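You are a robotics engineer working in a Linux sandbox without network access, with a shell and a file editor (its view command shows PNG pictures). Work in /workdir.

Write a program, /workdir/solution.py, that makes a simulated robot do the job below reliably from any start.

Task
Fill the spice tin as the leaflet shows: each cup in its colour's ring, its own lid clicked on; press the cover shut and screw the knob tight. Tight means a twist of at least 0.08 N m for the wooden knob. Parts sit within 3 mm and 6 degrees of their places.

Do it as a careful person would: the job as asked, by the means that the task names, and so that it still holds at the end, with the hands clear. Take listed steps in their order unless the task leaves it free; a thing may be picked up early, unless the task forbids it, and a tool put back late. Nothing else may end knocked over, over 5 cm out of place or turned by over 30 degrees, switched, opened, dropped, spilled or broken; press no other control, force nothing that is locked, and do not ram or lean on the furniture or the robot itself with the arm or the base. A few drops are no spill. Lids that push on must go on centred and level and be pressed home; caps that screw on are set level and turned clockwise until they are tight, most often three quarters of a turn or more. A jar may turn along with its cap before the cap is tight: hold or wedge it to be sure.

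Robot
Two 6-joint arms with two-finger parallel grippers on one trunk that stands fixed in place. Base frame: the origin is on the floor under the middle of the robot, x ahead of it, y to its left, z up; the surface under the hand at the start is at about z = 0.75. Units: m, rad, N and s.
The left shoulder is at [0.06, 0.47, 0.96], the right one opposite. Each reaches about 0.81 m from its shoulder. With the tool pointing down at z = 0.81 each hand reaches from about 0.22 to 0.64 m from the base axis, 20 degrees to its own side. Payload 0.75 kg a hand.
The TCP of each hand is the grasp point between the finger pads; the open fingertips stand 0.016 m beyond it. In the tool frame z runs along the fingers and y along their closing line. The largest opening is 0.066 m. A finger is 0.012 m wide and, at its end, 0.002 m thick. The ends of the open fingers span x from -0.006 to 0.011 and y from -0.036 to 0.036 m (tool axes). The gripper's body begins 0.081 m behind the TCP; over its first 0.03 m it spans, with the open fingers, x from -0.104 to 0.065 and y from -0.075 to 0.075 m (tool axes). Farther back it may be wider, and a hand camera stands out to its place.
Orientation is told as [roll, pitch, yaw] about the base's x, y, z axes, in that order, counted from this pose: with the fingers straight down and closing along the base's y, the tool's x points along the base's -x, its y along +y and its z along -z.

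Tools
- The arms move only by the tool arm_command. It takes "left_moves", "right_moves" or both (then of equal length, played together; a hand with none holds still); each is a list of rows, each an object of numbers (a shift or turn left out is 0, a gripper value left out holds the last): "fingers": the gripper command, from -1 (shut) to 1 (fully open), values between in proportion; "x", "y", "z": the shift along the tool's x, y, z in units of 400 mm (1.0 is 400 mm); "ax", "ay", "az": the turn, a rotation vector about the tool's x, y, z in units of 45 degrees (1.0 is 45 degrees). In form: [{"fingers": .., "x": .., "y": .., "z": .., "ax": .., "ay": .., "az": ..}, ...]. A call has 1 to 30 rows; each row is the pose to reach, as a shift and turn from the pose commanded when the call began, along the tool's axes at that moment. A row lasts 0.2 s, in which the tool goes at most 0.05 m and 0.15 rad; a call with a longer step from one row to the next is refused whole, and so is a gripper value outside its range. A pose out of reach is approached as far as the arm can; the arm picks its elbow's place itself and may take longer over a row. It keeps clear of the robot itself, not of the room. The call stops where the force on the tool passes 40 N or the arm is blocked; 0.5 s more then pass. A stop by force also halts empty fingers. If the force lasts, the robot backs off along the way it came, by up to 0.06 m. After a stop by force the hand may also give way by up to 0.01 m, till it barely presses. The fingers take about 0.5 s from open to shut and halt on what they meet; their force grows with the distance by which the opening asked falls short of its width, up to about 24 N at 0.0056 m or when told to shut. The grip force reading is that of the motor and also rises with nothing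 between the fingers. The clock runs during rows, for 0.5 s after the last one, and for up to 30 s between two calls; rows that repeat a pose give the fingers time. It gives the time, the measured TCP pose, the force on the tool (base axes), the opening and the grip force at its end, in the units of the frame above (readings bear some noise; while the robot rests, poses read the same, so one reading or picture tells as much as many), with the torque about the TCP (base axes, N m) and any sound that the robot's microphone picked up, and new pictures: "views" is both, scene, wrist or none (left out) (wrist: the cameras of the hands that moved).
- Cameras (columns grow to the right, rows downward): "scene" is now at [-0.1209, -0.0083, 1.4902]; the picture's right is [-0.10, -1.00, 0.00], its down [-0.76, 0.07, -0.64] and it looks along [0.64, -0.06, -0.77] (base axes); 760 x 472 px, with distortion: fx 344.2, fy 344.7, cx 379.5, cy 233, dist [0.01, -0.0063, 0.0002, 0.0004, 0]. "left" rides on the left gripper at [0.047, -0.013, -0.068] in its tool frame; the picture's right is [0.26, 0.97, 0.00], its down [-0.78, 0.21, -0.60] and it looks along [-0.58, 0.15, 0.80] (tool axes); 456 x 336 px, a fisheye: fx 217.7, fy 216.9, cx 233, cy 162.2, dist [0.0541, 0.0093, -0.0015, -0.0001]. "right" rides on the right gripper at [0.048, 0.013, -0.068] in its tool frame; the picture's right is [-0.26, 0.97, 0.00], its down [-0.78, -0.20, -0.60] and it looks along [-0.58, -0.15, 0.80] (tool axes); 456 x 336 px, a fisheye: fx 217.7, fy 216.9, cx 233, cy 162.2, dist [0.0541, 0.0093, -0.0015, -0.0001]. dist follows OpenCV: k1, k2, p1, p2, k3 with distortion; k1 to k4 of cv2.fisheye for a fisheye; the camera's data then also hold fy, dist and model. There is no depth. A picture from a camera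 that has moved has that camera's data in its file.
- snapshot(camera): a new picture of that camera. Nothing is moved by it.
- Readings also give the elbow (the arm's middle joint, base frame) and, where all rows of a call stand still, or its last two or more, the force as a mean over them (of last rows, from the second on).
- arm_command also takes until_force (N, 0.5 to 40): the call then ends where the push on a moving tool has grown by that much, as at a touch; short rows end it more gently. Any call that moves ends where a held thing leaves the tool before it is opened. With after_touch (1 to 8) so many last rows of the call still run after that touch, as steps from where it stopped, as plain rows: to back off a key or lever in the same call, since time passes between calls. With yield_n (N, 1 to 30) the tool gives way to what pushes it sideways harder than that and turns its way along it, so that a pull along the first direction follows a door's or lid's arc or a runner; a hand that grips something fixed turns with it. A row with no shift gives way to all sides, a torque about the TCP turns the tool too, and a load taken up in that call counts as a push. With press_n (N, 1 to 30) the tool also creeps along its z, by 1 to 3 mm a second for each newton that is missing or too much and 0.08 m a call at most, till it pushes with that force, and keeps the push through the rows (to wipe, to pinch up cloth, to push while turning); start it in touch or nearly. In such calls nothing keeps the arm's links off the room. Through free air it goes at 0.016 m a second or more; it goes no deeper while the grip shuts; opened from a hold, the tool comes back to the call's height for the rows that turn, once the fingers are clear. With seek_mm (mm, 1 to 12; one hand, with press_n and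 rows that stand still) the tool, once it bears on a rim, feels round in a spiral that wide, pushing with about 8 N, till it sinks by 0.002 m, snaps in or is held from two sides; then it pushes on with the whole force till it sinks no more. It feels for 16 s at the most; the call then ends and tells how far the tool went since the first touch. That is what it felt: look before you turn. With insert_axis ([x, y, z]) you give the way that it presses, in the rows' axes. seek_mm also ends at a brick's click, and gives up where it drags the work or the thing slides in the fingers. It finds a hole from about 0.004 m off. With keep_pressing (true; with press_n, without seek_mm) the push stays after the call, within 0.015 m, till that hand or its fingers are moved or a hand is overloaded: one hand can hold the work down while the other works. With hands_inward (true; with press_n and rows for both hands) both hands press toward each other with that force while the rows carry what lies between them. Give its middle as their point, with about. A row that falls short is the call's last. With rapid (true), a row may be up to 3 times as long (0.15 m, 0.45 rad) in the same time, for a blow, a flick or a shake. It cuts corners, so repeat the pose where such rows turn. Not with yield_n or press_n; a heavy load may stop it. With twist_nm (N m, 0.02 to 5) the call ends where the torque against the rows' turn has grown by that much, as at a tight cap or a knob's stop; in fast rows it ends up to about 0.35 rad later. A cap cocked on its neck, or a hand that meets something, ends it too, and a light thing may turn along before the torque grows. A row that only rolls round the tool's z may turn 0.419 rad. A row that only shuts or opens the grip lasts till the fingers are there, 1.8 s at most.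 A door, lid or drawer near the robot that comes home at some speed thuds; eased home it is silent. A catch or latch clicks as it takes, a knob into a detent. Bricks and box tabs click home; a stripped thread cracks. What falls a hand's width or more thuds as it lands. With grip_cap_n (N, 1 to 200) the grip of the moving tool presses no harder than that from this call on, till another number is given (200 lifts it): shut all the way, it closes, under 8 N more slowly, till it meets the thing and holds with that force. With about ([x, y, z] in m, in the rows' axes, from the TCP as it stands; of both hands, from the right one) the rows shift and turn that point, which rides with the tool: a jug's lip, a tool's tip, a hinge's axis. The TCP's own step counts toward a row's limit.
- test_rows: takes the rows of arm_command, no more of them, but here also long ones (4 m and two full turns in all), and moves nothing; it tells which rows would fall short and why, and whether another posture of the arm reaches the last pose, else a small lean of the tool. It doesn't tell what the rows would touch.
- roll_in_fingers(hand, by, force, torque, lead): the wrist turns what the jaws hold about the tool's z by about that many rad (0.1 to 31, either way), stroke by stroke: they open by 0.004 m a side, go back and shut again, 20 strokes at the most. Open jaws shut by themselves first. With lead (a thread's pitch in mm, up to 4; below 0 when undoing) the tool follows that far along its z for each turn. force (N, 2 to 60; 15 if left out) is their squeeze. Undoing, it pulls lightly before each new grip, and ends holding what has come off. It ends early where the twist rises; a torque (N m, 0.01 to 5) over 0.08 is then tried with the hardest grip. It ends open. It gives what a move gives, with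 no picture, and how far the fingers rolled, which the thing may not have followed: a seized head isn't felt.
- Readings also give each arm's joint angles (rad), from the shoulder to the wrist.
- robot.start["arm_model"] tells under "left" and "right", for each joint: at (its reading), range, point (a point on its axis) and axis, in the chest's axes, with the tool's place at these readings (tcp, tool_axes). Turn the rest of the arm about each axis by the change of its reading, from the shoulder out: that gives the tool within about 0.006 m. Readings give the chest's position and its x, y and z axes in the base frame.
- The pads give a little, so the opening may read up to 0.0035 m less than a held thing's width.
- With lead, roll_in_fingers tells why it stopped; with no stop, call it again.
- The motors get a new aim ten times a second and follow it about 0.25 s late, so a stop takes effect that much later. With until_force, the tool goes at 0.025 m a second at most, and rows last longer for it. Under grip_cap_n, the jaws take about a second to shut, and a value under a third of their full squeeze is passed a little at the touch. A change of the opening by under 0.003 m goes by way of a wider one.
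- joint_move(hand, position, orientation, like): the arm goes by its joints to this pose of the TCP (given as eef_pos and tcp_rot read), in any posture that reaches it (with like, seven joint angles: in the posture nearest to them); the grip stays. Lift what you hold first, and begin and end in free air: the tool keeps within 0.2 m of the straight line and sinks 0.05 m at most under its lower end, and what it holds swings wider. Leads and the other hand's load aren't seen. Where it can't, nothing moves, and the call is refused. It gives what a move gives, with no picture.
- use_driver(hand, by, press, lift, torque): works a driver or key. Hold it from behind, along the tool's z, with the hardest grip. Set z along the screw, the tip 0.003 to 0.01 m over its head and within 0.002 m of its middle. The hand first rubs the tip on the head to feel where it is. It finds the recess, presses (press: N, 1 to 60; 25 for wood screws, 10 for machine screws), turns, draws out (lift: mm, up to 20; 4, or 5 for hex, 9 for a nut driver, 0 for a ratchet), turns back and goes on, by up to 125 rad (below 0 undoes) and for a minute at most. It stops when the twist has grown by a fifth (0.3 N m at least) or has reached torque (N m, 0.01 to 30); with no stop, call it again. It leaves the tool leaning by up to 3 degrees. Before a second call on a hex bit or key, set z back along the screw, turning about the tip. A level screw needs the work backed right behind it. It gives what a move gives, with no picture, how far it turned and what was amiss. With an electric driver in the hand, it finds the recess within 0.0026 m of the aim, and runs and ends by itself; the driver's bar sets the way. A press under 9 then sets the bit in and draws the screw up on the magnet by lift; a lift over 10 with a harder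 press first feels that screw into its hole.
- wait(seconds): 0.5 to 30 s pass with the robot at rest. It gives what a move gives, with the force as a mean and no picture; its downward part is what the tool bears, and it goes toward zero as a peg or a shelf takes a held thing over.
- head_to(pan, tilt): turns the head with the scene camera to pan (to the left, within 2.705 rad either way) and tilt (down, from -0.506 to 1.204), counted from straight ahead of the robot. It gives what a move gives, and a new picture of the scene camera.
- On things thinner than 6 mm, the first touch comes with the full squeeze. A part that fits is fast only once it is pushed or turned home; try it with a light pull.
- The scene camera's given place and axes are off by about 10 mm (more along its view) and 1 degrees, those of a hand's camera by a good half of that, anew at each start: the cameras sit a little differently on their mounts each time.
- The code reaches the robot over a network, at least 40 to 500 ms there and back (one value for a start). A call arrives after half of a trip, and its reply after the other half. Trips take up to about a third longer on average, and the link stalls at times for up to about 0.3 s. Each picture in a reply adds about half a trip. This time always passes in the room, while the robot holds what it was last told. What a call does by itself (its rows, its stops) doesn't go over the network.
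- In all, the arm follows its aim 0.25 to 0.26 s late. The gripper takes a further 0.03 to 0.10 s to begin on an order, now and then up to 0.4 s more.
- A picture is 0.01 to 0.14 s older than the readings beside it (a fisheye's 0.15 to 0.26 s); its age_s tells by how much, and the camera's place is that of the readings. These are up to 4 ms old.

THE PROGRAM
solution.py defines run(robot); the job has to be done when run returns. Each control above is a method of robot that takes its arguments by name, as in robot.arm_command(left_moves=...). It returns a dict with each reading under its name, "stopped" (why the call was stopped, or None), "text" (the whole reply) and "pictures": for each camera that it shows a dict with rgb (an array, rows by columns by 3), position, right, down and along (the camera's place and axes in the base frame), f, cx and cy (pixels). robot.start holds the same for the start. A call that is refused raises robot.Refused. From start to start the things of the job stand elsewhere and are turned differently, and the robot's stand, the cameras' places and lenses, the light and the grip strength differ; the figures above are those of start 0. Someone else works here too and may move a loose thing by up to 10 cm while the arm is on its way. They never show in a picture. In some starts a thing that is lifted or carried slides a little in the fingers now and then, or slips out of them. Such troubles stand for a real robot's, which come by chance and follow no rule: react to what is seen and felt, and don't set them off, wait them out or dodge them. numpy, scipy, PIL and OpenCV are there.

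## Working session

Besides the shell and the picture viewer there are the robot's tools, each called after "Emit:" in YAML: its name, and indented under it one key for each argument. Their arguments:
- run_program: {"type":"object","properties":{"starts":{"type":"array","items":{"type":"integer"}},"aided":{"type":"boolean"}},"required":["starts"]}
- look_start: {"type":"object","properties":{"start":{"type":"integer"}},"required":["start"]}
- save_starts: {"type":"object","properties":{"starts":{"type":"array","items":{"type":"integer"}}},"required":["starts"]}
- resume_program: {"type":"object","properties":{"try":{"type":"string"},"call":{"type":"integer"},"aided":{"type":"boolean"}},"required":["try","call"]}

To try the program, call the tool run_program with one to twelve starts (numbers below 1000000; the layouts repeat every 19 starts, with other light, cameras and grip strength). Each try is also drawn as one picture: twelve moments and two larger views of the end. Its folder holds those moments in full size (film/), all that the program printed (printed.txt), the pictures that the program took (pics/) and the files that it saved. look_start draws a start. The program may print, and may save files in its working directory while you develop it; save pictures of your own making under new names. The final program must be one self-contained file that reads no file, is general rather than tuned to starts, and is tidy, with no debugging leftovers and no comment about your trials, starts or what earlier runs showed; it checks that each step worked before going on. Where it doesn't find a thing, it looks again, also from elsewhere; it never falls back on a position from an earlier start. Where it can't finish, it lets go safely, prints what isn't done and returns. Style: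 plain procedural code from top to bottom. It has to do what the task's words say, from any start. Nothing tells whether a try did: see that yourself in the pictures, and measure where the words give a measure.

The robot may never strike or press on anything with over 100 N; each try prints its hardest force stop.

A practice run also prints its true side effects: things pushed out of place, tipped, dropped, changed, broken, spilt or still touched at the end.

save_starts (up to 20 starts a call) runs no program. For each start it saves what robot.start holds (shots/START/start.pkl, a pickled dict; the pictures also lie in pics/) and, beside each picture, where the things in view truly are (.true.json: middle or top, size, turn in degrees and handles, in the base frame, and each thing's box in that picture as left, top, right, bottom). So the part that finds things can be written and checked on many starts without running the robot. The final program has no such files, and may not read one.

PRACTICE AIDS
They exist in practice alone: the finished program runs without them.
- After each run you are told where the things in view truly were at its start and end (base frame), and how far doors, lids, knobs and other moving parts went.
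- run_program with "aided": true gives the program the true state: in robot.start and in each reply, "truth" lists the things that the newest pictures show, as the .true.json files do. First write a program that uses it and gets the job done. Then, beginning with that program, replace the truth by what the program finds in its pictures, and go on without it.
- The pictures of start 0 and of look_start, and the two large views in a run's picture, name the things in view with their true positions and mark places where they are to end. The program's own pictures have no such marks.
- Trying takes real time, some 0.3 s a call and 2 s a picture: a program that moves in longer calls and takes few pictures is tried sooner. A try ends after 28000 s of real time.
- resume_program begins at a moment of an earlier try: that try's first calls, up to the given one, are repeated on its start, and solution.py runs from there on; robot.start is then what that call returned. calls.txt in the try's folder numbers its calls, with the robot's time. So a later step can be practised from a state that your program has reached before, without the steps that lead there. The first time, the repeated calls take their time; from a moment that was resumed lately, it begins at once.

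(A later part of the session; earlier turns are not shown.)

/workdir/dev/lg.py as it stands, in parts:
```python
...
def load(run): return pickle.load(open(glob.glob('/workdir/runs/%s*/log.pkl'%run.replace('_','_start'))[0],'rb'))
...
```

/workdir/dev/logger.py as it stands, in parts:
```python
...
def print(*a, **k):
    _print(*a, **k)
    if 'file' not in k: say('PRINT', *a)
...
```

Emit:
run_program:
  starts: [97,99,100,101,105,107,108,109,110,111,112,113]
  aided: true

```text
start 97: the program ran to its end; ended at 1266 s after 724 calls; force stops 0; side effects: none; picture: runs/032_start97/film.png
truly, at the start (base frame, m): green spice cup middle [0.41, 0.1, 0.779], turned -90.0 degrees; brown spice cup middle [0.33, 0.19, 0.779], turned -90.0 degrees; yellow spice cup middle [0.507, 0.274, 0.776], turned -29.0 degrees; red spice cup middle [0.514, 0.011, 0.779], turned 150.0 degrees; blue spice cup middle [0.431, 0.271, 0.777], turned 2.0 degrees; orange spice cup middle [0.327, 0.031, 0.779], turned 170.0 degrees; black spice cup middle [0.49, 0.1, 0.779], turned -90.0 degrees; brass spice spoon middle [0.57, 0.19, 0.786], turned -90.0 degrees; brass pestle middle [0.57, 0.01, 0.787], turned -90.0 degrees; green cup lid middle [0.417, -0.321, 0.764], turned -137.0 degrees; brown cup lid middle [0.596, 0.251, 0.763], turned 25.0 degrees; yellow cup lid middle [0.33, -0.54, 0.764], turned -90.0 degrees; red cup lid middle [0.33, -0.46, 0.764], turned -90.0 degrees; blue cup lid middle [0.507, 0.176, 0.764], turned 6.0 degrees; orange cup lid middle [0.334, -0.333, 0.764], turned -87.0 degrees; black cup lid middle [0.588, 0.14, 0.764], turned 88.0 degrees
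truly, at the end (base frame, m): green spice cup middle [0.447, -0.22, 0.783], turned 94.0 degrees; brown spice cup middle [0.503, -0.187, 0.783], turned 151.0 degrees; yellow spice cup middle [0.503, -0.124, 0.783], turned -103.0 degrees; blue spice cup middle [0.391, -0.124, 0.783], turned 39.0 degrees; orange spice cup middle [0.392, -0.189, 0.783], turned 50.0 degrees; black spice cup middle [0.447, -0.156, 0.783], turned -44.0 degrees; brass spice spoon middle [0.405, -0.23, 0.79], turned -88.0 degrees; brass pestle middle [0.404, -0.082, 0.791], turned -12.0 degrees; green cup lid middle [0.447, -0.22, 0.804], turned -106.0 degrees; brown cup lid middle [0.503, -0.187, 0.804], turned 36.0 degrees; yellow cup lid middle [0.503, -0.124, 0.804], turned -45.0 degrees; red cup lid middle [0.447, -0.091, 0.804], turned -165.0 degrees; blue cup lid middle [0.391, -0.124, 0.804], turned -127.0 degrees; black cup lid middle [0.447, -0.156, 0.804], turned 22.0 degrees; tin cover middle [0.447, -0.156, 0.833], turned 124.0 degrees; wooden knob middle [0.447, -0.156, 0.856], turned -159.0 degrees
red cup: the fingers did not get hold of it
The tin is filled, shut and screwed tight.

start 99: the program ran to its end; ended at 1000 s after 588 calls; force stops 0; side effects: none; picture: runs/032_start99/film.png
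truly, at the start (base frame, m): green spice cup middle [0.362, 0.406, 0.779], turned 128.0 degrees; brown spice cup middle [0.28, 0.34, 0.779], turned -90.0 degrees; yellow spice cup middle [0.44, 0.16, 0.779], turned -90.0 degrees; red spice cup middle [0.28, 0.192, 0.779], turned -37.0 degrees; blue spice cup middle [0.435, 0.291, 0.779], turned 71.0 degrees; orange spice cup middle [0.258, 0.055, 0.779], turned -94.0 degrees; black spice cup middle [0.495, 0.408, 0.779], turned 92.0 degrees; brass spice spoon middle [0.52, 0.34, 0.786], turned -90.0 degrees; brass pestle middle [0.52, 0.16, 0.787], turned -90.0 degrees; green cup lid middle [0.363, -0.178, 0.764], turned 14.0 degrees; brown cup lid middle [0.357, 0.291, 0.764], turned 100.0 degrees; yellow cup lid middle [0.278, -0.408, 0.764], turned -93.0 degrees; red cup lid middle [0.26, -0.322, 0.764], turned 5.0 degrees; blue cup lid middle [0.262, 0.405, 0.764], turned 92.0 degrees; orange cup lid middle [0.28, -0.15, 0.764], turned -90.0 degrees; black cup lid middle [0.52, 0.25, 0.764], turned -90.0 degrees
truly, at the end (base frame, m): green spice cup middle [0.398, -0.078, 0.783], turned 107.0 degrees; brown spice cup middle [0.454, -0.046, 0.783], turned -31.0 degrees; yellow spice cup middle [0.453, 0.018, 0.783], turned 14.0 degrees; red spice cup middle [0.398, 0.051, 0.783], turned -172.0 degrees; orange spice cup middle [0.342, -0.045, 0.783], turned 153.0 degrees; black spice cup middle [0.397, -0.014, 0.783], turned 9.0 degrees; brass pestle middle [0.356, 0.06, 0.791], turned 120.0 degrees; green cup lid middle [0.398, -0.078, 0.804], turned 44.0 degrees; brown cup lid middle [0.454, -0.046, 0.804], turned -142.0 degrees; yellow cup lid middle [0.453, 0.018, 0.804], turned -26.0 degrees;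 red cup lid middle [0.398, 0.051, 0.804], turned -64.0 degrees; blue cup lid middle [0.342, 0.02, 0.804], turned 122.0 degrees; orange cup lid middle [0.342, -0.045, 0.804], turned -97.0 degrees; black cup lid middle [0.397, -0.014, 0.804], turned -150.0 degrees; tin cover middle [0.398, -0.013, 0.833], turned 77.0 degrees; wooden knob middle [0.398, -0.013, 0.856], turned -41.0 degrees
The tin is filled, shut and screwed tight.

start 100: the program ran to its end; ended at 1854 s after 933 calls; force stops 0; side effects: none; picture: runs/032_start100/film.png
truly, at the start (base frame, m): green spice cup middle [0.613, 0.352, 0.779], turned 176.0 degrees; brown spice cup middle [0.309, 0.328, 0.779], turned 159.0 degrees; yellow spice cup middle [0.398, 0.092, 0.779], turned -45.0 degrees; red spice cup middle [0.308, 0.125, 0.779], turned 60.0 degrees; blue spice cup middle [0.36, 0.2, 0.779], turned 163.0 degrees; orange spice cup middle [0.525, 0.372, 0.776], turned 10.0 degrees; black spice cup middle [0.476, 0.085, 0.779], turned -180.0 degrees; brass spice spoon middle [0.57, 0.29, 0.786], turned -90.0 degrees; brass pestle middle [0.57, 0.11, 0.787], turned -90.0 degrees; green cup lid middle [0.33, -0.28, 0.764], turned -90.0 degrees; brown cup lid middle [0.49, 0.197, 0.764], turned 118.0 degrees; yellow cup lid middle [0.336, -0.451, 0.764], turned -136.0 degrees; red cup lid middle [0.33, -0.36, 0.764], turned -90.0 degrees; blue cup lid middle [0.428, 0.346, 0.764], turned -5.0 degrees; orange cup lid middle [0.33, -0.2, 0.764], turned -90.0 degrees; black cup lid middle [0.574, 0.16, 0.764], turned -90.0 degrees
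truly, at the end (base frame, m): green spice cup middle [0.439, -0.123, 0.783], turned 41.0 degrees; brown spice cup middle [0.495, -0.093, 0.783], turned 76.0 degrees; yellow spice cup middle [0.497, -0.029, 0.783], turned 33.0 degrees; red spice cup middle [0.444, 0.005, 0.783], turned 80.0 degrees; blue spice cup middle [0.387, -0.025, 0.783], turned -86.0 degrees; orange spice cup middle [0.385, -0.089, 0.783], turned -35.0 degrees; black spice cup middle [0.441, -0.059, 0.783], turned -115.0 degrees; brass spice spoon middle [0.397, -0.132, 0.79], turned -91.0 degrees; brass pestle middle [0.402, 0.016, 0.791], turned -8.0 degrees; green cup lid middle [0.439, -0.123, 0.804], turned -52.0 degrees; brown cup lid middle [0.495, -0.093, 0.804], turned -130.0 degrees; yellow cup lid middle [0.497, -0.029, 0.804], turned -10.0 degrees; red cup lid middle [0.444, 0.005, 0.804], turned 89.0 degrees; blue cup lid middle [0.428, 0.346, 0.764], turned -5.0 degrees; orange cup lid middle [0.33, -0.2, 0.764], turned -90.0 degrees; black cup lid middle [0.441, -0.059, 0.804], turned -100.0 degrees
yellow cup: it is not where it was
green lid: it does not sit in its place
green lid: it is not where it was
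green lid: it does not sit in its place
green lid: it does not sit in its place
green lid: it does not sit in its place
green lid: it does not sit in its place
green lid: it does not sit in its place
green lid: it does not sit in its place
green lid: it does not sit in its place
green lid: it does not sit in its place
green lid: it does not sit in its place
green lid: it does not sit in its place
Not finished: gave up on the green lid. Still to do: green lid, blue lid, orange lid, steel cover, wooden knob.

start 101: the program ran to its end; ended at 282 s after 114 calls; force stops 0; side effects: none; picture: runs/032_start101/film.png
truly, at the start (base frame, m): green spice cup middle [0.317, 0.32, 0.777], turned 145.0 degrees; brown spice cup middle [0.33, 0.24, 0.779], turned -90.0 degrees; yellow spice cup middle [0.5, 0.038, 0.779], turned -156.0 degrees; red spice cup middle [0.316, 0.062, 0.779], turned -84.0 degrees; blue spice cup middle [0.487, 0.322, 0.776], turned -164.0 degrees; orange spice cup middle [0.405, 0.107, 0.779], turned -24.0 degrees; black spice cup middle [0.49, 0.15, 0.779], turned -90.0 degrees; brass spice spoon middle [0.57, 0.24, 0.786], turned -90.0 degrees; brass pestle middle [0.57, 0.06, 0.787], turned -90.0 degrees; green cup lid middle [0.354, -0.318, 0.764], turned 9.0 degrees; brown cup lid middle [0.33, 0.15, 0.764], turned -90.0 degrees; yellow cup lid middle [0.327, -0.535, 0.763], turned -75.0 degrees; red cup lid middle [0.336, -0.421, 0.764], turned -47.0 degrees; blue cup lid middle [0.596, 0.312, 0.762], turned -148.0 degrees; orange cup lid middle [0.431, -0.282, 0.764], turned 17.0 degrees; black cup lid middle [0.57, 0.15, 0.764], turned -90.0 degrees
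truly, at the end (base frame, m): green spice cup middle [0.317, 0.32, 0.777], turned 145.0 degrees; brown spice cup middle [0.33, 0.24, 0.779], turned -90.0 degrees; yellow spice cup middle [0.5, 0.038, 0.779], turned -156.0 degrees; red spice cup middle [0.316, 0.062, 0.779], turned -84.0 degrees; blue spice cup middle [0.487, 0.322, 0.776], turned -164.0 degrees; orange spice cup middle [0.405, 0.107, 0.779], turned -24.0 degrees; black spice cup middle [0.49, 0.15, 0.779], turned -90.0 degrees; brass spice spoon middle [0.27, 0.003, 0.753], turned 25.0 degrees; brass pestle middle [0.407, -0.037, 0.791], turned 1.0 degrees; green cup lid middle [0.354, -0.318, 0.764], turned 9.0 degrees; brown cup lid middle [0.33, 0.15, 0.764], turned -90.0 degrees; yellow cup lid middle [0.327, -0.535, 0.763], turned -75.0 degrees; red cup lid middle [0.336, -0.421, 0.764], turned -47.0 degrees; blue cup lid middle [0.596, 0.312, 0.762], turned -148.0 degrees; orange cup lid middle [0.431, -0.282, 0.764], turned 17.0 degrees; black cup lid middle [0.57, 0.15, 0.764], turned -90.0 degrees
brass spoon: the fingers did not get hold of it
brass spoon: it is not where it was
brass spoon: no hand can reach it
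brass spoon: no hand can reach it
brass spoon: no hand can reach it
brass spoon: no hand can reach it
brass spoon: no hand can reach it
brass spoon: no hand can reach it
brass spoon: no hand can reach it
brass spoon: no hand can reach it
brass spoon: no hand can reach it
Not finished: gave up on the brass spoon. Still to do: brass spoon, black cup, yellow cup, brown cup, red cup, green cup, blue cup, orange cup, black lid, yellow lid, brown lid, red lid, green lid, blue lid, orange lid, steel cover, wooden knob.

start 105: the program ran to its end; ended at 1205 s after 714 calls; force stops 0; side effects: none; picture: runs/032_start105/film.png
truly, at the start (base frame, m): green spice cup middle [0.311, -0.006, 0.779], turned -85.0 degrees; brown spice cup middle [0.33, 0.19, 0.779], turned -90.0 degrees; yellow spice cup middle [0.49, 0.01, 0.779], turned -90.0 degrees; red spice cup middle [0.392, 0.186, 0.779], turned -1.0 degrees; blue spice cup middle [0.49, 0.219, 0.779], turned -33.0 degrees; orange spice cup middle [0.39, 0.032, 0.779], turned -87.0 degrees; black spice cup middle [0.49, 0.1, 0.779], turned -90.0 degrees; brass spice spoon middle [0.57, 0.19, 0.786], turned -90.0 degrees; brass pestle middle [0.57, 0.01, 0.787], turned -90.0 degrees; green cup lid middle [0.358, -0.41, 0.764], turned -49.0 degrees; brown cup lid middle [0.315, 0.101, 0.764], turned -157.0 degrees; yellow cup lid middle [0.362, -0.53, 0.764], turned 58.0 degrees; red cup lid middle [0.472, -0.306, 0.764], turned 9.0 degrees; blue cup lid middle [0.575, 0.087, 0.764], turned -46.0 degrees; orange cup lid middle [0.33, -0.3, 0.764], turned -90.0 degrees; black cup lid middle [0.593, 0.268, 0.762], turned 43.0 degrees
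truly, at the end (base frame, m): green spice cup middle [0.448, -0.227, 0.783], turned 132.0 degrees; blue spice cup middle [0.392, -0.131, 0.783], turned 10.0 degrees; orange spice cup middle [0.393, -0.195, 0.783], turned 8.0 degrees; brass spice spoon middle [0.406, -0.237, 0.79], turned -91.0 degrees; green cup lid middle [0.448, -0.227, 0.804], turned 11.0 degrees; brown cup lid middle [0.504, -0.194, 0.804], turned 77.0 degrees; blue cup lid middle [0.392, -0.131, 0.804], turned 177.0 degrees; orange cup lid middle [0.393, -0.195, 0.804], turned -75.0 degrees; black cup lid middle [0.448, -0.163, 0.804], turned 51.0 degrees; tin cover middle [0.449, -0.163, 0.833], turned -55.0 degrees; wooden knob middle [0.449, -0.163, 0.856], turned 35.0 degrees; spice tin middle [0.449, -0.163, 0.791], turned -90.0 degrees; cream work board middle [0.45, -0.16, 0.762], turned -90.0 degrees
orange cup: it slipped out of the fingers
yellow lid: it is not where it was
The tin is filled, shut and screwed tight.

start 107: the program ran to its end; ended at 1255 s after 676 calls; force stops 0; side effects: none; picture: runs/032_start107/film.png
truly, at the start (base frame, m): green spice cup middle [0.31, 0.15, 0.779], turned -90.0 degrees; brown spice cup middle [0.211, 0.25, 0.779], turned 171.0 degrees; yellow spice cup middle [0.39, 0.06, 0.779], turned -90.0 degrees; red spice cup middle [0.205, 0.062, 0.779], turned 110.0 degrees; blue spice cup middle [0.407, 0.327, 0.776], turned -114.0 degrees; orange spice cup middle [0.283, 0.045, 0.779], turned 119.0 degrees; black spice cup middle [0.527, 0.307, 0.776], turned -130.0 degrees; brass spice spoon middle [0.47, 0.24, 0.786], turned -90.0 degrees; brass pestle middle [0.47, 0.06, 0.787], turned -90.0 degrees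; green cup lid middle [0.23, -0.33, 0.764], turned -90.0 degrees; brown cup lid middle [0.23, 0.15, 0.764], turned -90.0 degrees; yellow cup lid middle [0.24, -0.509, 0.764], turned -81.0 degrees; red cup lid middle [0.246, -0.404, 0.764], turned 3.0 degrees; blue cup lid middle [0.298, 0.313, 0.763], turned 33.0 degrees; orange cup lid middle [0.36, -0.269, 0.764], turned 63.0 degrees; black cup lid middle [0.459, 0.133, 0.764], turned 103.0 degrees
truly, at the end (base frame, m): green spice cup middle [0.345, -0.176, 0.783], turned 95.0 degrees; brown spice cup middle [0.401, -0.145, 0.783], turned -83.0 degrees; yellow spice cup middle [0.402, -0.081, 0.783], turned -120.0 degrees; red spice cup middle [0.348, -0.049, 0.783], turned 39.0 degrees; blue spice cup middle [0.292, -0.078, 0.783], turned -93.0 degrees; orange spice cup middle [0.291, -0.142, 0.783], turned -3.0 degrees; black spice cup middle [0.346, -0.111, 0.783], turned 169.0 degrees; brass pestle middle [0.306, -0.037, 0.791], turned -22.0 degrees; green cup lid middle [0.345, -0.176, 0.804], turned -31.0 degrees; brown cup lid middle [0.401, -0.145, 0.804], turned -62.0 degrees; yellow cup lid middle [0.402, -0.081, 0.804], turned 97.0 degrees; red cup lid middle [0.348, -0.049, 0.804], turned -21.0 degrees; blue cup lid middle [0.292, -0.078, 0.804], turned 77.0 degrees; black cup lid middle [0.346, -0.111, 0.804], turned 11.0 degrees; tin cover middle [0.347, -0.112, 0.832], turned -142.0 degrees; wooden knob middle [0.347, -0.112, 0.854], turned 1.0 degrees
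black lid: it is not where it was
orange lid: it lies badly in the fingers
The tin is filled, shut and screwed tight.

start 108: the program ran to its end; ended at 1079 s after 605 calls; force stops 0; side effects: none; picture: runs/032_start108/film.png
truly, at the start (base frame, m): green spice cup middle [0.503, 0.269, 0.779], turned -88.0 degrees; brown spice cup middle [0.274, 0.371, 0.779], turned 166.0 degrees; yellow spice cup middle [0.442, 0.148, 0.779], turned -120.0 degrees; red spice cup middle [0.28, 0.16, 0.779], turned -90.0 degrees; blue spice cup middle [0.44, 0.34, 0.779], turned -90.0 degrees; orange spice cup middle [0.371, 0.18, 0.779], turned 90.0 degrees; black spice cup middle [0.44, 0.25, 0.779], turned -90.0 degrees; brass spice spoon middle [0.52, 0.34, 0.786], turned -90.0 degrees; brass pestle middle [0.52, 0.16, 0.787], turned -90.0 degrees; green cup lid middle [0.384, -0.225, 0.764], turned 38.0 degrees; brown cup lid middle [0.32, 0.261, 0.764], turned 30.0 degrees; yellow cup lid middle [0.352, -0.419, 0.764], turned 141.0 degrees; red cup lid middle [0.302, -0.307, 0.764], turned -99.0 degrees; blue cup lid middle [0.357, 0.374, 0.764], turned -118.0 degrees; orange cup lid middle [0.265, -0.17, 0.764], turned 135.0 degrees; black cup lid middle [0.52, 0.429, 0.761], turned -94.0 degrees
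truly, at the end (base frame, m): green spice cup middle [0.399, -0.089, 0.783], turned -119.0 degrees; brown spice cup middle [0.455, -0.057, 0.783], turned 48.0 degrees; yellow spice cup middle [0.455, 0.007, 0.783], turned 36.0 degrees; red spice cup middle [0.401, 0.039, 0.783], turned -48.0 degrees; orange spice cup middle [0.343, -0.055, 0.783], turned 74.0 degrees; black spice cup middle [0.4, -0.025, 0.783], turned -158.0 degrees; brass pestle middle [0.358, 0.05, 0.791], turned 8.0 degrees; green cup lid middle [0.399, -0.089, 0.804], turned 73.0 degrees; brown cup lid middle [0.455, -0.057, 0.804], turned 159.0 degrees; yellow cup lid middle [0.455, 0.007, 0.804], turned 66.0 degrees; red cup lid middle [0.401, 0.039, 0.804], turned 65.0 degrees; blue cup lid middle [0.345, 0.008, 0.804], turned -146.0 degrees; orange cup lid middle [0.343, -0.055, 0.804], turned 126.0 degrees; black cup lid middle [0.4, -0.025, 0.804], turned -34.0 degrees; tin cover middle [0.4, -0.024, 0.832], turned -53.0 degrees; wooden knob middle [0.4, -0.024, 0.854], turned -116.0 degrees
The tin is filled, shut and screwed tight.

start 109: the program ran to its end; ended at 1265 s after 593 calls; force stops 0; side effects: none; picture: runs/032_start109/film.png
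truly, at the start (base frame, m): green spice cup middle [0.332, 0.234, 0.779], turned 44.0 degrees; brown spice cup middle [0.208, 0.379, 0.779], turned 74.0 degrees; yellow spice cup middle [0.39, 0.16, 0.779], turned -90.0 degrees; red spice cup middle [0.318, 0.329, 0.779], turned -89.0 degrees; blue spice cup middle [0.401, 0.395, 0.779], turned 79.0 degrees; orange spice cup middle [0.288, 0.139, 0.779], turned -40.0 degrees; black spice cup middle [0.469, 0.424, 0.776], turned -173.0 degrees; brass spice spoon middle [0.47, 0.34, 0.786], turned -90.0 degrees; brass pestle middle [0.47, 0.16, 0.787], turned -90.0 degrees; green cup lid middle [0.23, -0.23, 0.764], turned -90.0 degrees; brown cup lid middle [0.23, 0.25, 0.764], turned -90.0 degrees; yellow cup lid middle [0.23, -0.39, 0.764], turned -90.0 degrees; red cup lid middle [0.23, -0.31, 0.764], turned -90.0 degrees; blue cup lid middle [0.289, 0.425, 0.761], turned 11.0 degrees; orange cup lid middle [0.23, -0.15, 0.764], turned -90.0 degrees; black cup lid middle [0.408, 0.237, 0.764], turned 6.0 degrees
truly, at the end (base frame, m): green spice cup middle [0.345, -0.077, 0.783], turned 50.0 degrees; brown spice cup middle [0.402, -0.047, 0.783], turned -155.0 degrees; yellow spice cup middle [0.403, 0.016, 0.783], turned 33.0 degrees; red spice cup middle [0.35, 0.051, 0.783], turned 126.0 degrees; orange spice cup middle [0.291, -0.044, 0.783], turned -56.0 degrees; black spice cup middle [0.348, -0.013, 0.783], turned -99.0 degrees; brass spice spoon middle [0.302, -0.086, 0.79], turned -89.0 degrees; brass pestle middle [0.307, 0.062, 0.791], turned -103.0 degrees; green cup lid middle [0.345, -0.077, 0.804], turned -31.0 degrees; brown cup lid middle [0.402, -0.047, 0.804], turned 81.0 degrees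; yellow cup lid middle [0.403, 0.016, 0.804], turned 141.0 degrees; red cup lid middle [0.35, 0.051, 0.804], turned -145.0 degrees; blue cup lid middle [0.293, 0.021, 0.804], turned -138.0 degrees; black cup lid middle [0.348, -0.013, 0.804], turned -56.0 degrees; tin cover middle [0.347, -0.014, 0.832], turned 109.0 degrees; wooden knob middle [0.347, -0.014, 0.854], turned 97.0 degrees
yellow cup: it is not where it was
The tin is filled, shut and screwed tight.

start 110: the program ran to its end; ended at 1340 s after 735 calls; force stops 0; side effects: none; picture: runs/032_start110/film.png
truly, at the start (base frame, m): green spice cup middle [0.46, 0.15, 0.779], turned -90.0 degrees; brown spice cup middle [0.429, 0.322, 0.776], turned -108.0 degrees; yellow spice cup middle [0.542, 0.044, 0.779], turned 3.0 degrees; red spice cup middle [0.38, 0.06, 0.779], turned -90.0 degrees; blue spice cup middle [0.547, 0.218, 0.779], turned -2.0 degrees; orange spice cup middle [0.357, -0.02, 0.779], turned 87.0 degrees; black spice cup middle [0.586, 0.326, 0.776], turned -13.0 degrees; brass spice spoon middle [0.62, 0.24, 0.786], turned -90.0 degrees; brass pestle middle [0.62, 0.06, 0.787], turned -90.0 degrees; green cup lid middle [0.38, -0.33, 0.764], turned -90.0 degrees; brown cup lid middle [0.362, 0.235, 0.764], turned 128.0 degrees; yellow cup lid middle [0.365, -0.51, 0.764], turned -4.0 degrees; red cup lid middle [0.38, -0.41, 0.764], turned -90.0 degrees; blue cup lid middle [0.46, 0.24, 0.764], turned -90.0 degrees; orange cup lid middle [0.38, -0.25, 0.764], turned -90.0 degrees; black cup lid middle [0.565, 0.138, 0.764], turned -61.0 degrees
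truly, at the end (base frame, m): green spice cup middle [0.496, -0.171, 0.783], turned 89.0 degrees; blue spice cup middle [0.442, -0.074, 0.783], turned -72.0 degrees; orange spice cup middle [0.441, -0.138, 0.783], turned 41.0 degrees; black spice cup middle [0.497, -0.108, 0.783], turned -15.0 degrees; brass spice spoon middle [0.453, -0.18, 0.79], turned -90.0 degrees; brass pestle middle [0.456, -0.032, 0.791], turned 12.0 degrees; green cup lid middle [0.496, -0.171, 0.804], turned -39.0 degrees; brown cup lid middle [0.552, -0.14, 0.804], turned -171.0 degrees; yellow cup lid middle [0.553, -0.077, 0.804], turned 130.0 degrees; red cup lid middle [0.498, -0.043, 0.804], turned 97.0 degrees; blue cup lid middle [0.442, -0.074, 0.804], turned 135.0 degrees; orange cup lid middle [0.441, -0.138, 0.804], turned -82.0 degrees; black cup lid middle [0.497, -0.108, 0.804], turned -1.0 degrees; tin cover middle [0.497, -0.108, 0.832], turned -81.0 degrees; wooden knob middle [0.497, -0.108, 0.854], turned 146.0 degrees
The tin is filled, shut and screwed tight.

start 111: the program ran to its end; ended at 1050 s after 561 calls; force stops 0; side effects: none; picture: runs/032_start111/film.png
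truly, at the start (base frame, m): green spice cup middle [0.318, 0.321, 0.779], turned 172.0 degrees; brown spice cup middle [0.236, 0.4, 0.779], turned 91.0 degrees; yellow spice cup middle [0.39, 0.16, 0.779], turned -90.0 degrees; red spice cup middle [0.23, 0.16, 0.779], turned -90.0 degrees; blue spice cup middle [0.23, 0.274, 0.779], turned -28.0 degrees; orange spice cup middle [0.301, 0.232, 0.779], turned 89.0 degrees; black spice cup middle [0.397, 0.265, 0.779], turned 1.0 degrees; brass spice spoon middle [0.47, 0.34, 0.786], turned -90.0 degrees; brass pestle middle [0.47, 0.16, 0.787], turned -90.0 degrees; green cup lid middle [0.216, -0.16, 0.764], turned 172.0 degrees; brown cup lid middle [0.32, 0.415, 0.763], turned 92.0 degrees; yellow cup lid middle [0.23, -0.39, 0.764], turned -90.0 degrees; red cup lid middle [0.23, -0.31, 0.764], turned -90.0 degrees; blue cup lid middle [0.411, 0.422, 0.761], turned 6.0 degrees; orange cup lid middle [0.335, -0.158, 0.764], turned 110.0 degrees; black cup lid middle [0.47, 0.25, 0.764], turned -90.0 degrees
truly, at the end (base frame, m): green spice cup middle [0.351, -0.082, 0.783], turned -178.0 degrees; brown spice cup middle [0.406, -0.049, 0.783], turned -156.0 degrees; yellow spice cup middle [0.407, 0.013, 0.783], turned -15.0 degrees; red spice cup middle [0.352, 0.047, 0.783], turned -180.0 degrees; blue spice cup middle [0.296, 0.015, 0.783], turned -59.0 degrees; orange spice cup middle [0.295, -0.05, 0.783], turned -78.0 degrees; black spice cup middle [0.351, -0.017, 0.783], turned -27.0 degrees; brass pestle middle [0.309, 0.056, 0.791], turned -102.0 degrees; green cup lid middle [0.351, -0.082, 0.804], turned -113.0 degrees; brown cup lid middle [0.406, -0.049, 0.804], turned 131.0 degrees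; yellow cup lid middle [0.407, 0.013, 0.804], turned 106.0 degrees; red cup lid middle [0.352, 0.047, 0.804], turned -179.0 degrees; blue cup lid middle [0.296, 0.015, 0.804], turned -1.0 degrees; black cup lid middle [0.351, -0.017, 0.804], turned -45.0 degrees; tin cover middle [0.351, -0.018, 0.832], turned 123.0 degrees; wooden knob middle [0.351, -0.018, 0.854], turned -159.0 degrees
The tin is filled, shut and screwed tight.

start 112: the program ran to its end; ended at 1179 s after 662 calls; force stops 0; side effects: none; picture: runs/032_start112/film.png
truly, at the start (base frame, m): green spice cup middle [0.41, 0.3, 0.779], turned -90.0 degrees; brown spice cup middle [0.426, 0.377, 0.779], turned -4.0 degrees; yellow spice cup middle [0.49, 0.21, 0.779], turned -90.0 degrees; red spice cup middle [0.308, 0.188, 0.779], turned 32.0 degrees; blue spice cup middle [0.577, 0.469, 0.777], turned -159.0 degrees; orange spice cup middle [0.394, 0.181, 0.779], turned -4.0 degrees; black spice cup middle [0.475, 0.304, 0.779], turned -167.0 degrees; brass spice spoon middle [0.57, 0.39, 0.786], turned -90.0 degrees; brass pestle middle [0.57, 0.21, 0.787], turned -90.0 degrees; green cup lid middle [0.33, -0.18, 0.764], turned -90.0 degrees; brown cup lid middle [0.331, 0.365, 0.764], turned -120.0 degrees; yellow cup lid middle [0.377, -0.351, 0.764], turned -27.0 degrees; red cup lid middle [0.458, -0.242, 0.764], turned 26.0 degrees; blue cup lid middle [0.382, 0.463, 0.763], turned 92.0 degrees; orange cup lid middle [0.33, -0.1, 0.764], turned -90.0 degrees; black cup lid middle [0.559, 0.314, 0.764], turned -43.0 degrees
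truly, at the end (base frame, m): tin cover middle [0.452, 0.044, 0.832], turned -137.0 degrees; wooden knob middle [0.452, 0.044, 0.854], turned -102.0 degrees
The tin is filled, shut and screwed tight.

start 113: the program ran to its end; ended at 1266 s after 717 calls; force stops 0; side effects: none; picture: runs/032_start113/film.png
truly, at the start (base frame, m): green spice cup middle [0.429, 0.129, 0.779], turned 109.0 degrees; brown spice cup middle [0.282, 0.236, 0.779], turned 41.0 degrees; yellow spice cup middle [0.539, -0.121, 0.779], turned 89.0 degrees; red spice cup middle [0.28, 0.01, 0.779], turned -90.0 degrees; blue spice cup middle [0.541, 0.25, 0.779], turned -9.0 degrees; orange spice cup middle [0.36, 0.01, 0.779], turned -90.0 degrees; black spice cup middle [0.446, 0.013, 0.779], turned 55.0 degrees; brass spice spoon middle [0.52, 0.19, 0.786], turned -90.0 degrees; brass pestle middle [0.52, 0.01, 0.787], turned -90.0 degrees; green cup lid middle [0.28, -0.38, 0.764], turned -90.0 degrees; brown cup lid middle [0.286, 0.089, 0.764], turned -66.0 degrees; yellow cup lid middle [0.286, -0.582, 0.764], turned -81.0 degrees; red cup lid middle [0.28, -0.46, 0.764], turned -90.0 degrees; blue cup lid middle [0.36, 0.19, 0.764], turned -90.0 degrees; orange cup lid middle [0.26, -0.309, 0.764], turned 81.0 degrees; black cup lid middle [0.52, 0.1, 0.764], turned -90.0 degrees
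truly, at the end (base frame, m): green spice cup middle [0.399, -0.23, 0.783], turned -63.0 degrees; brown spice cup middle [0.453, -0.198, 0.783], turned -126.0 degrees; blue spice cup middle [0.343, -0.133, 0.783], turned 53.0 degrees; orange spice cup middle [0.342, -0.198, 0.783], turned 144.0 degrees; black spice cup middle [0.398, -0.165, 0.783], turned 91.0 degrees; brass spice spoon middle [0.356, -0.239, 0.79], turned -91.0 degrees; brass pestle middle [0.356, -0.091, 0.791], turned -14.0 degrees; green cup lid middle [0.399, -0.23, 0.804], turned -59.0 degrees; brown cup lid middle [0.453, -0.198, 0.804], turned -171.0 degrees; yellow cup lid middle [0.453, -0.134, 0.804], turned -98.0 degrees; red cup lid middle [0.399, -0.101, 0.804], turned -171.0 degrees; blue cup lid middle [0.343, -0.133, 0.804], turned 133.0 degrees; black cup lid middle [0.398, -0.165, 0.804], turned -29.0 degrees; tin cover middle [0.399, -0.165, 0.833], turned -31.0 degrees; wooden knob middle [0.399, -0.165, 0.856], turned -122.0 degrees; spice tin middle [0.399, -0.165, 0.791], turned -90.0 degrees
brass pestle: it slipped out of the fingers
brass pestle: the right arm stopped in row 1 (right hand): the held thing left the tool; the commanded pose is now the measured one
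brass spoon: it is not where it was
brass spoon: it is not where it was
blue cup: it is not where it was
blue lid: it is not where it was
The tin is filled, shut and screwed tight.
```

```bash
cd /workdir && for r in 97 99 105 113 108 111; do echo "== $r"; grep -h "knob height\|TIGHT\|thread started\|PRESSED steel\|lowered steel\|SEATED steel\|hover wooden\|torque grew\|pop" runs/032_start$r/say.txt | tail -24 | sed 's/  */ /g; s/\[ /[/g; s/stopped in row/row/; s/; the commanded.*//' | cut -c1-150; done
```

```text
== 97
[613 1020] lowered steel-cover [4.6, -0.6] snapped False tool [444.1 -169.6 848.8] F [-4.0, -2.4, 4.8] T [-0.11, -0.21, -0.1] gap 27.0
[617 1024] SEATED steel-cover 0.77 121 seat [-0.6 -0.9 0.2] tilt [2.6 5.4] snapped True
[639 1062] hover wooden-knob [0.3 -0.1 14.2]
[645 1077] thread started tool [444.2 -171.6 928. ] F [0.2, 0.3, -4.9] T [0.1, -0.06, 0.1] gap 41.3
[649 1091] knob height 5.4 counted 5.5 tool [445.4 -169.6 897.6] F [-2.4, -2.0, 1.1] T [0.03, 0.0, -0.12] gap 44.3
[658 1112] knob height 4.6 counted 4.7 tool [445.8 -166.1 877.7] F [5.1, 3.1, -1.5] T [0.09, -0.03, -0.16] gap 44.3
[667 1136] knob height 3.8 counted 3.9 tool [445. -166.1 877.2] F [-5.1, -3.7, -0.6] T [0.05, -0.06, -0.1] gap 44.3
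[675 1157] knob height 3.0 counted 3.1 tool [445.6 -165.3 879. ] F [4.7, 4.5, -1.4] T [0.02, 0.13, -0.08] gap 44.3
[686 1183] knob height 2.3 counted 2.3 tool [444.6 -164.5 874.2] F [6.1, 4.6, -1.8] T [0.05, 0.05, -0.13] gap 43.6
[700 1209] TIGHT? False tool [443.5 -167.3 871.6] F [3.3, 3.2, 10.0] T [-0.11, 0.22, 0.17] gap 28.3
[704 1215] knob height 1.5 counted 1.6 tool [445.9 -161.2 877.8] F [-1.7, -2.1, -1.2] T [0.07, -0.08, -0.15] gap 44.3
[714 1241] knob height 0.7 counted 0.8 tool [442.7 -164.7 869.8] F [-0.5, 0.3, -0.1] T [0.04, -0.06, -0.13] gap 44.5
[718 1245] ! arm_command row 30 (right hand): the torque grew by the amount asked
[719 1258] TIGHT? True tool [443.3 -164.8 870.1] F [-1.3, -1.5, 10.3] T [-0.04, -0.04, 0.52] gap 28.3
[723 1261] knob height 0.5 counted 0 tool [443.2 -165.7 896.5] F [0.3, -0.1, -3.8] T [0.01, -0.05, -0.08] gap 44.3
== 99
[460 737] lowered steel-cover [2.9, -0.7] snapped False tool [402.6 -5.5 850.4] F [4.1, 5.5, 11.6] T [-0.24, 0.01, -0.08] gap 27.0
[464 742] SEATED steel-cover 0.78 121 seat [-0.5 1.1 -0.2] tilt [3.2 9.8] snapped True
[500 807] hover wooden-knob [-0.8 -0.1 13.8]
[506 821] thread started tool [402.5 -8.7 931.4] F [-9.3, -12.5, -2.6] T [0.04, -0.01, 0.04] gap 41.4
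[510 836] knob height 5.4 counted 5.5 tool [402.3 -9.2 902.2] F [9.1, 12.1, 0.7] T [-0.03, 0.06, -0.07] gap 44.3
[520 857] knob height 4.7 counted 4.7 tool [400. -11.4 877.7] F [8.2, 10.8, -1.5] T [-0.04, -0.07, -0.08] gap 44.3
[529 880] knob height 3.9 counted 3.9 tool [401.5 -9.6 876.1] F [5.4, 5.9, -2.1] T [0.03, 0.0, -0.07] gap 44.3
[539 899] knob height 3.0 counted 3.2 tool [404.5 -8.5 879.3] F [1.1, 1.9, 1.0] T [0.04, 0.05, -0.07] gap 44.3
[551 921] knob height 2.3 counted 2.4 tool [401.6 -13. 873.4] F [-6.7, -8.4, -0.9] T [-0.06, -0.08, -0.1] gap 44.3
[561 945] knob height 1.4 counted 1.6 tool [404.4 -10.5 881.2] F [4.5, 6.0, 0.3] T [0.04, -0.01, -0.06] gap 44.3
[573 970] knob height 0.7 counted 0.8 tool [403.5 -12.4 876. ] F [8.4, 9.7, -0.2] T [-0.08, 0.02, -0.08] gap 44.3
[581 986] ! arm_command row 6 (right hand): the torque grew by the amount asked
[583 990] TIGHT? True tool [402.2 -11. 872.9] F [-2.6, -4.4, 7.2] T [-0.09, 0.04, 0.5] gap 28.4
[587 994] knob height 0.4 counted 0 tool [401.9 -12.4 897.9] F [0.1, 0.6, -3.7] T [0.09, 0.01, 0.02] gap 43.6
== 105
[615 985] lowered steel-cover [4.5, -0.0] snapped False tool [451.4 -158.4 848.3] F [-3.4, -1.7, 5.5] T [-0.25, 0.08, -0.06] gap 27.0
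[619 989] SEATED steel-cover 0.81 122 seat [-0.9 0.4 -0. ] tilt [-1.1 3.5] snapped True
[639 1031] hover wooden-knob [-0.2 0.4 14.6]
[645 1045] thread started tool [449.5 -164.3 923.9] F [-0.8, -0.6, -4.5] T [0.08, -0.08, 0.04] gap 41.4
[649 1059] knob height 5.0 counted 5.5 tool [449.9 -159.5 898.3] F [-8.2, -6.51, -0.59] T [0.05, 0.01, -0.1] gap 44.4
[658 1081] knob height 4.3 counted 4.7 tool [451.4 -159.4 877.5] F [-4.4, -1.3, -0.1] T [0.01, -0.09, -0.11] gap 44.4
[666 1098] knob height 3.4 counted 3.9 tool [451.8 -159.9 876.9] F [5.2, 4.2, -2.6] T [0.0, -0.08, -0.11] gap 44.4
[676 1123] knob height 2.7 counted 3.1 tool [449.6 -160.2 874. ] F [-0.4, 0.9, 0.8] T [-0.08, 0.03, -0.11] gap 44.4
[685 1142] knob height 2.0 counted 2.3 tool [450.7 -161.1 873.4] F [-0.7, -0.1, 0.2] T [-0.04, 0.08, -0.09] gap 44.4
[695 1161] knob height 1.1 counted 1.6 tool [450.7 -161.3 872.6] F [-2.2, -0.6, 1.2] T [0.02, -0.05, -0.02] gap 44.4
[704 1185] knob height 0.4 counted 0.8 tool [451.5 -160.5 872.3] F [4.4, 3.4, 1.2] T [-0.06, 0.12, -0.08] gap 44.4
[708 1194] ! arm_command row 4 (right hand): the torque grew by the amount asked
[709 1196] TIGHT? True tool [450.4 -161.7 870.2] F [-0.1, 0.3, 10.8] T [0.07, 0.01, 0.28] gap 28.2
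[713 1200] knob height 0.3 counted 0 tool [449.4 -163.3 896.1] F [-0.8, -0.4, -4.1] T [0.07, -0.1, -0.09] gap 44.4
== 113
[619 1057] lowered steel-cover [4.4, -0.3] snapped False tool [397.8 -158.5 846. ] F [3.0, 3.6, 9.4] T [-0.05, 0.24, -0.05] gap 26.9
[623 1060] SEATED steel-cover 0.78 122 seat [-0.3 0.7 0.1] tilt [3. 8.9] snapped True
[645 1096] hover wooden-knob [0.2 -0.2 14.5]
[651 1110] thread started tool [395.1 -161.9 923.8] F [-0.7, -0.5, -4.5] T [0.1, -0.07, 0.02] gap 41.3
[655 1124] knob height 4.6 counted 5.5 tool [398.3 -157.9 897.1] F [0.1, 0.2, 2.9] T [-0.04, -0.06, -0.06] gap 44.4
[667 1148] knob height 4.2 counted 4.7 tool [397.3 -160.4 875.4] F [5.9, 7.6, -1.7] T [-0.08, 0.04, -0.09] gap 43.7
[675 1166] knob height 3.2 counted 3.9 tool [396.1 -160.7 874.2] F [-6.8, -4.2, 0.3] T [0.02, -0.08, -0.05] gap 44.4
[684 1188] knob height 2.5 counted 3.1 tool [397.2 -161.8 872.8] F [3.7, 3.5, -3.0] T [0.1, -0.02, -0.08] gap 44.4
[692 1209] knob height 1.8 counted 2.3 tool [396. -163.4 872.9] F [2.3, 1.8, -2.8] T [0.07, -0.1, -0.09] gap 44.4
[700 1228] knob height 1.0 counted 1.6 tool [395.8 -163.2 871.7] F [1.9, 0.9, -3.1] T [0.1, -0.05, -0.11] gap 44.4
[708 1245] knob height 0.3 counted 0.8 tool [395.7 -163.7 872.2] F [-6.2, -6.2, 0.8] T [0.05, -0.13, -0.08] gap 43.4
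[711 1247] ! arm_command row 30 (right hand): the torque grew by the amount asked
[712 1259] TIGHT? True tool [395.5 -164.2 870.9] F [2.8, 1.7, 9.8] T [0.04, 0.06, 0.37] gap 28.3
[716 1262] knob height 0.0 counted 0 tool [395. -165.1 897.8] F [-0.7, 0.2, -4.4] T [0.05, -0.11, -0.1] gap 44.4
== 108
[487 820] lowered steel-cover [3.7, -0.2] snapped False tool [406.8 -5.7 847.5] F [-2.8, -3.6, 5.2] T [0.09, -0.26, 0.1] gap 27.2
[491 824] SEATED steel-cover 0.75 110 seat [-1. 2.3 -0.5] tilt [-0.6 9.1] snapped True
[512 864] hover wooden-knob [0.6 0.5 15.7]
[518 879] thread started tool [400.7 -14. 919.9] F [-5.7, -8.6, -3.0] T [0.15, -0.01, 0.02] gap 41.8
[522 894] knob height 4.3 counted 5.5 tool [404.6 -9.5 902.4] F [2.7, 3.9, 0.5] T [-0.02, 0.07, -0.07] gap 43.7
[533 916] knob height 3.9 counted 4.7 tool [405.6 -12. 880.3] F [9.7, 15.1, -0.7] T [-0.07, 0.07, -0.08] gap 43.5
[537 921] ! arm_command heard: pop
[547 946] PRESSED steel-cover True
[548 946] knob height 2.9 counted 3.9 tool [401. -16.5 895.3] F [-1.24, -1.82, -3.73] T [0.15, -0.02, 0.05] gap 66.0
[560 973] knob height 2.2 counted 3.1 tool [406.3 -17.4 877.8] F [-3.7, -4.5, -4.5] T [0.1, -0.04, -0.08] gap 44.5
[572 1001] knob height 1.4 counted 2.4 tool [407.3 -18.9 877.4] F [8.1, 10.9, 0.0] T [0.01, -0.06, -0.07] gap 44.5
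[584 1027] knob height 0.9 counted 1.6 tool [405.9 -22.2 874.8] F [6.0, 8.5, -0.2] T [-0.06, 0.05, -0.1] gap 43.7
[592 1046] knob height 0.0 counted 0.8 tool [406.5 -21.3 873.3] F [0.4, -0.6, 0.8] T [-0.03, 0.1, -0.06] gap 44.5
[599 1065] ! arm_command row 6 (right hand): the torque grew by the amount asked
[600 1069] TIGHT? True tool [405.6 -24.9 868.4] F [-5.3, -8.2, 8.8] T [0.25, -0.05, 0.31] gap 28.5
[604 1072] knob height 0.0 counted 0 tool [403.8 -25.7 892.9] F [0.2, 0.3, -4.5] T [0.08, -0.05, -0.08] gap 44.5
== 111
[432 761] lowered steel-cover [4.6, -1.0] snapped False tool [346. -3.3 848.4] F [-0.6, -1.7, 4.6] T [-0.15, 0.0, 0.03] gap 27.1
[441 775] PRESSED steel-cover True
[442 775] SEATED steel-cover 0.70 111 seat [-1.7 1.1 -0.9] tilt [7.1 11.7] snapped True
[477 850] hover wooden-knob [-0.5 0.2 14.4]
[483 865] thread started tool [342.6 -9.5 927.2] F [-0.7, -1.2, -4.8] T [0.08, -0.1, -0.03] gap 42.2
[487 880] knob height 4.4 counted 5.5 tool [345.9 -4.8 898.2] F [1.5, 3.3, 2.1] T [-0.02, 0.09, -0.08] gap 43.9
[497 901] knob height 3.9 counted 4.7 tool [346.3 -10.4 877.8] F [2.5, 5.3, -1.2] T [0.01, -0.01, -0.05] gap 44.2
[509 925] knob height 3.1 counted 3.9 tool [345.3 -8.9 878.6] F [-6.5, -11.0, -0.7] T [0.05, -0.06, -0.09] gap 44.6
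[518 950] knob height 2.5 counted 3.2 tool [347.5 -11.4 873.7] F [-1.2, -2.4, 0.5] T [0.02, -0.1, -0.03] gap 44.2
[526 969] knob height 1.5 counted 2.4 tool [349.2 -10. 876.3] F [6.2, 11.3, -0.5] T [-0.04, 0.11, -0.06] gap 44.6
[537 996] knob height 0.8 counted 1.6 tool [346.7 -11.7 875.9] F [4.7, 5.6, -1.4] T [0.1, 0.02, -0.06] gap 44.2
[548 1022] knob height 0.1 counted 0.8 tool [346.5 -12.6 876.3] F [5.4, 9.3, -1.2] T [-0.15, -0.01, -0.05] gap 44.6
[555 1031] ! arm_command row 30 (right hand): the torque grew by the amount asked
[556 1041] TIGHT? True tool [346. -14.4 872.2] F [3.8, 5.7, 12.4] T [-0.03, 0.03, 0.57] gap 28.4
[560 1045] knob height 0.3 counted 0 tool [344.9 -15.7 899.1] F [0.0, -1.1, -5.1] T [0.12, -0.04, -0.01] gap 44.6
```

```bash
cd /workdir && python - <<'E'
import pickle,glob
for d in sorted(glob.glob('runs/032_*')):
    L=pickle.load(open(d+'/log.pkl','rb')); o=d[5:]
    for name in ('wooden knob','tin cover'):
        T=[t for e in L for t in e[2].get('truth',[]) or [] if t['name']==name]
        o+=' | %s'%({k:v for k,v in T[-1].items() if k not in('name','size')} if T else None)
    print(o)
E
```

```text
032_start100 | None | None
032_start101 | None | None
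032_start105 | None | None
032_start107 | None | None
032_start108 | None | None
032_start109 | None | None
032_start110 | None | None
032_start111 | None | None
032_start112 | None | None
032_start113 | None | None
032_start97 | None | None
032_start99 | None | None
```

```bash
cd /workdir; ls; ls runs | tail -20; wc -l src/*.py; cp -r src dev/src_v5; cat dev/build.sh
```

```text
dev
mont.py
pics
runs
shots
show.py
show2.py
solution.py
src
start0
030_start63
030_start64
030_start65
030_start66
030_start68
030_start69
030_start72
030_start74
032_start100
032_start101
032_start105
032_start107
032_start108
032_start109
032_start110
032_start111
032_start112
032_start113
032_start97
032_start99
   72 src/00_head.py
  138 src/10_geom.py
  309 src/20_vision.py
  190 src/25_things.py
   87 src/28_tin.py
  122 src/30_motion.py
   89 src/35_plan.py
  132 src/36_grips.py
   98 src/40_survey.py
  193 src/50_handle.py
   88 src/55_search.py
  332 src/60_job.py
 1850 total
#!/bin/bash
cd /workdir
if [ -z "$1" ]; then cat src/*.py > solution.py; else cat src/*.py dev/logger.py dev/$1.py > solution.py; fi
python -c "compile(open('/workdir/solution.py').read(),'s','exec')" && wc -l solution.py
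```

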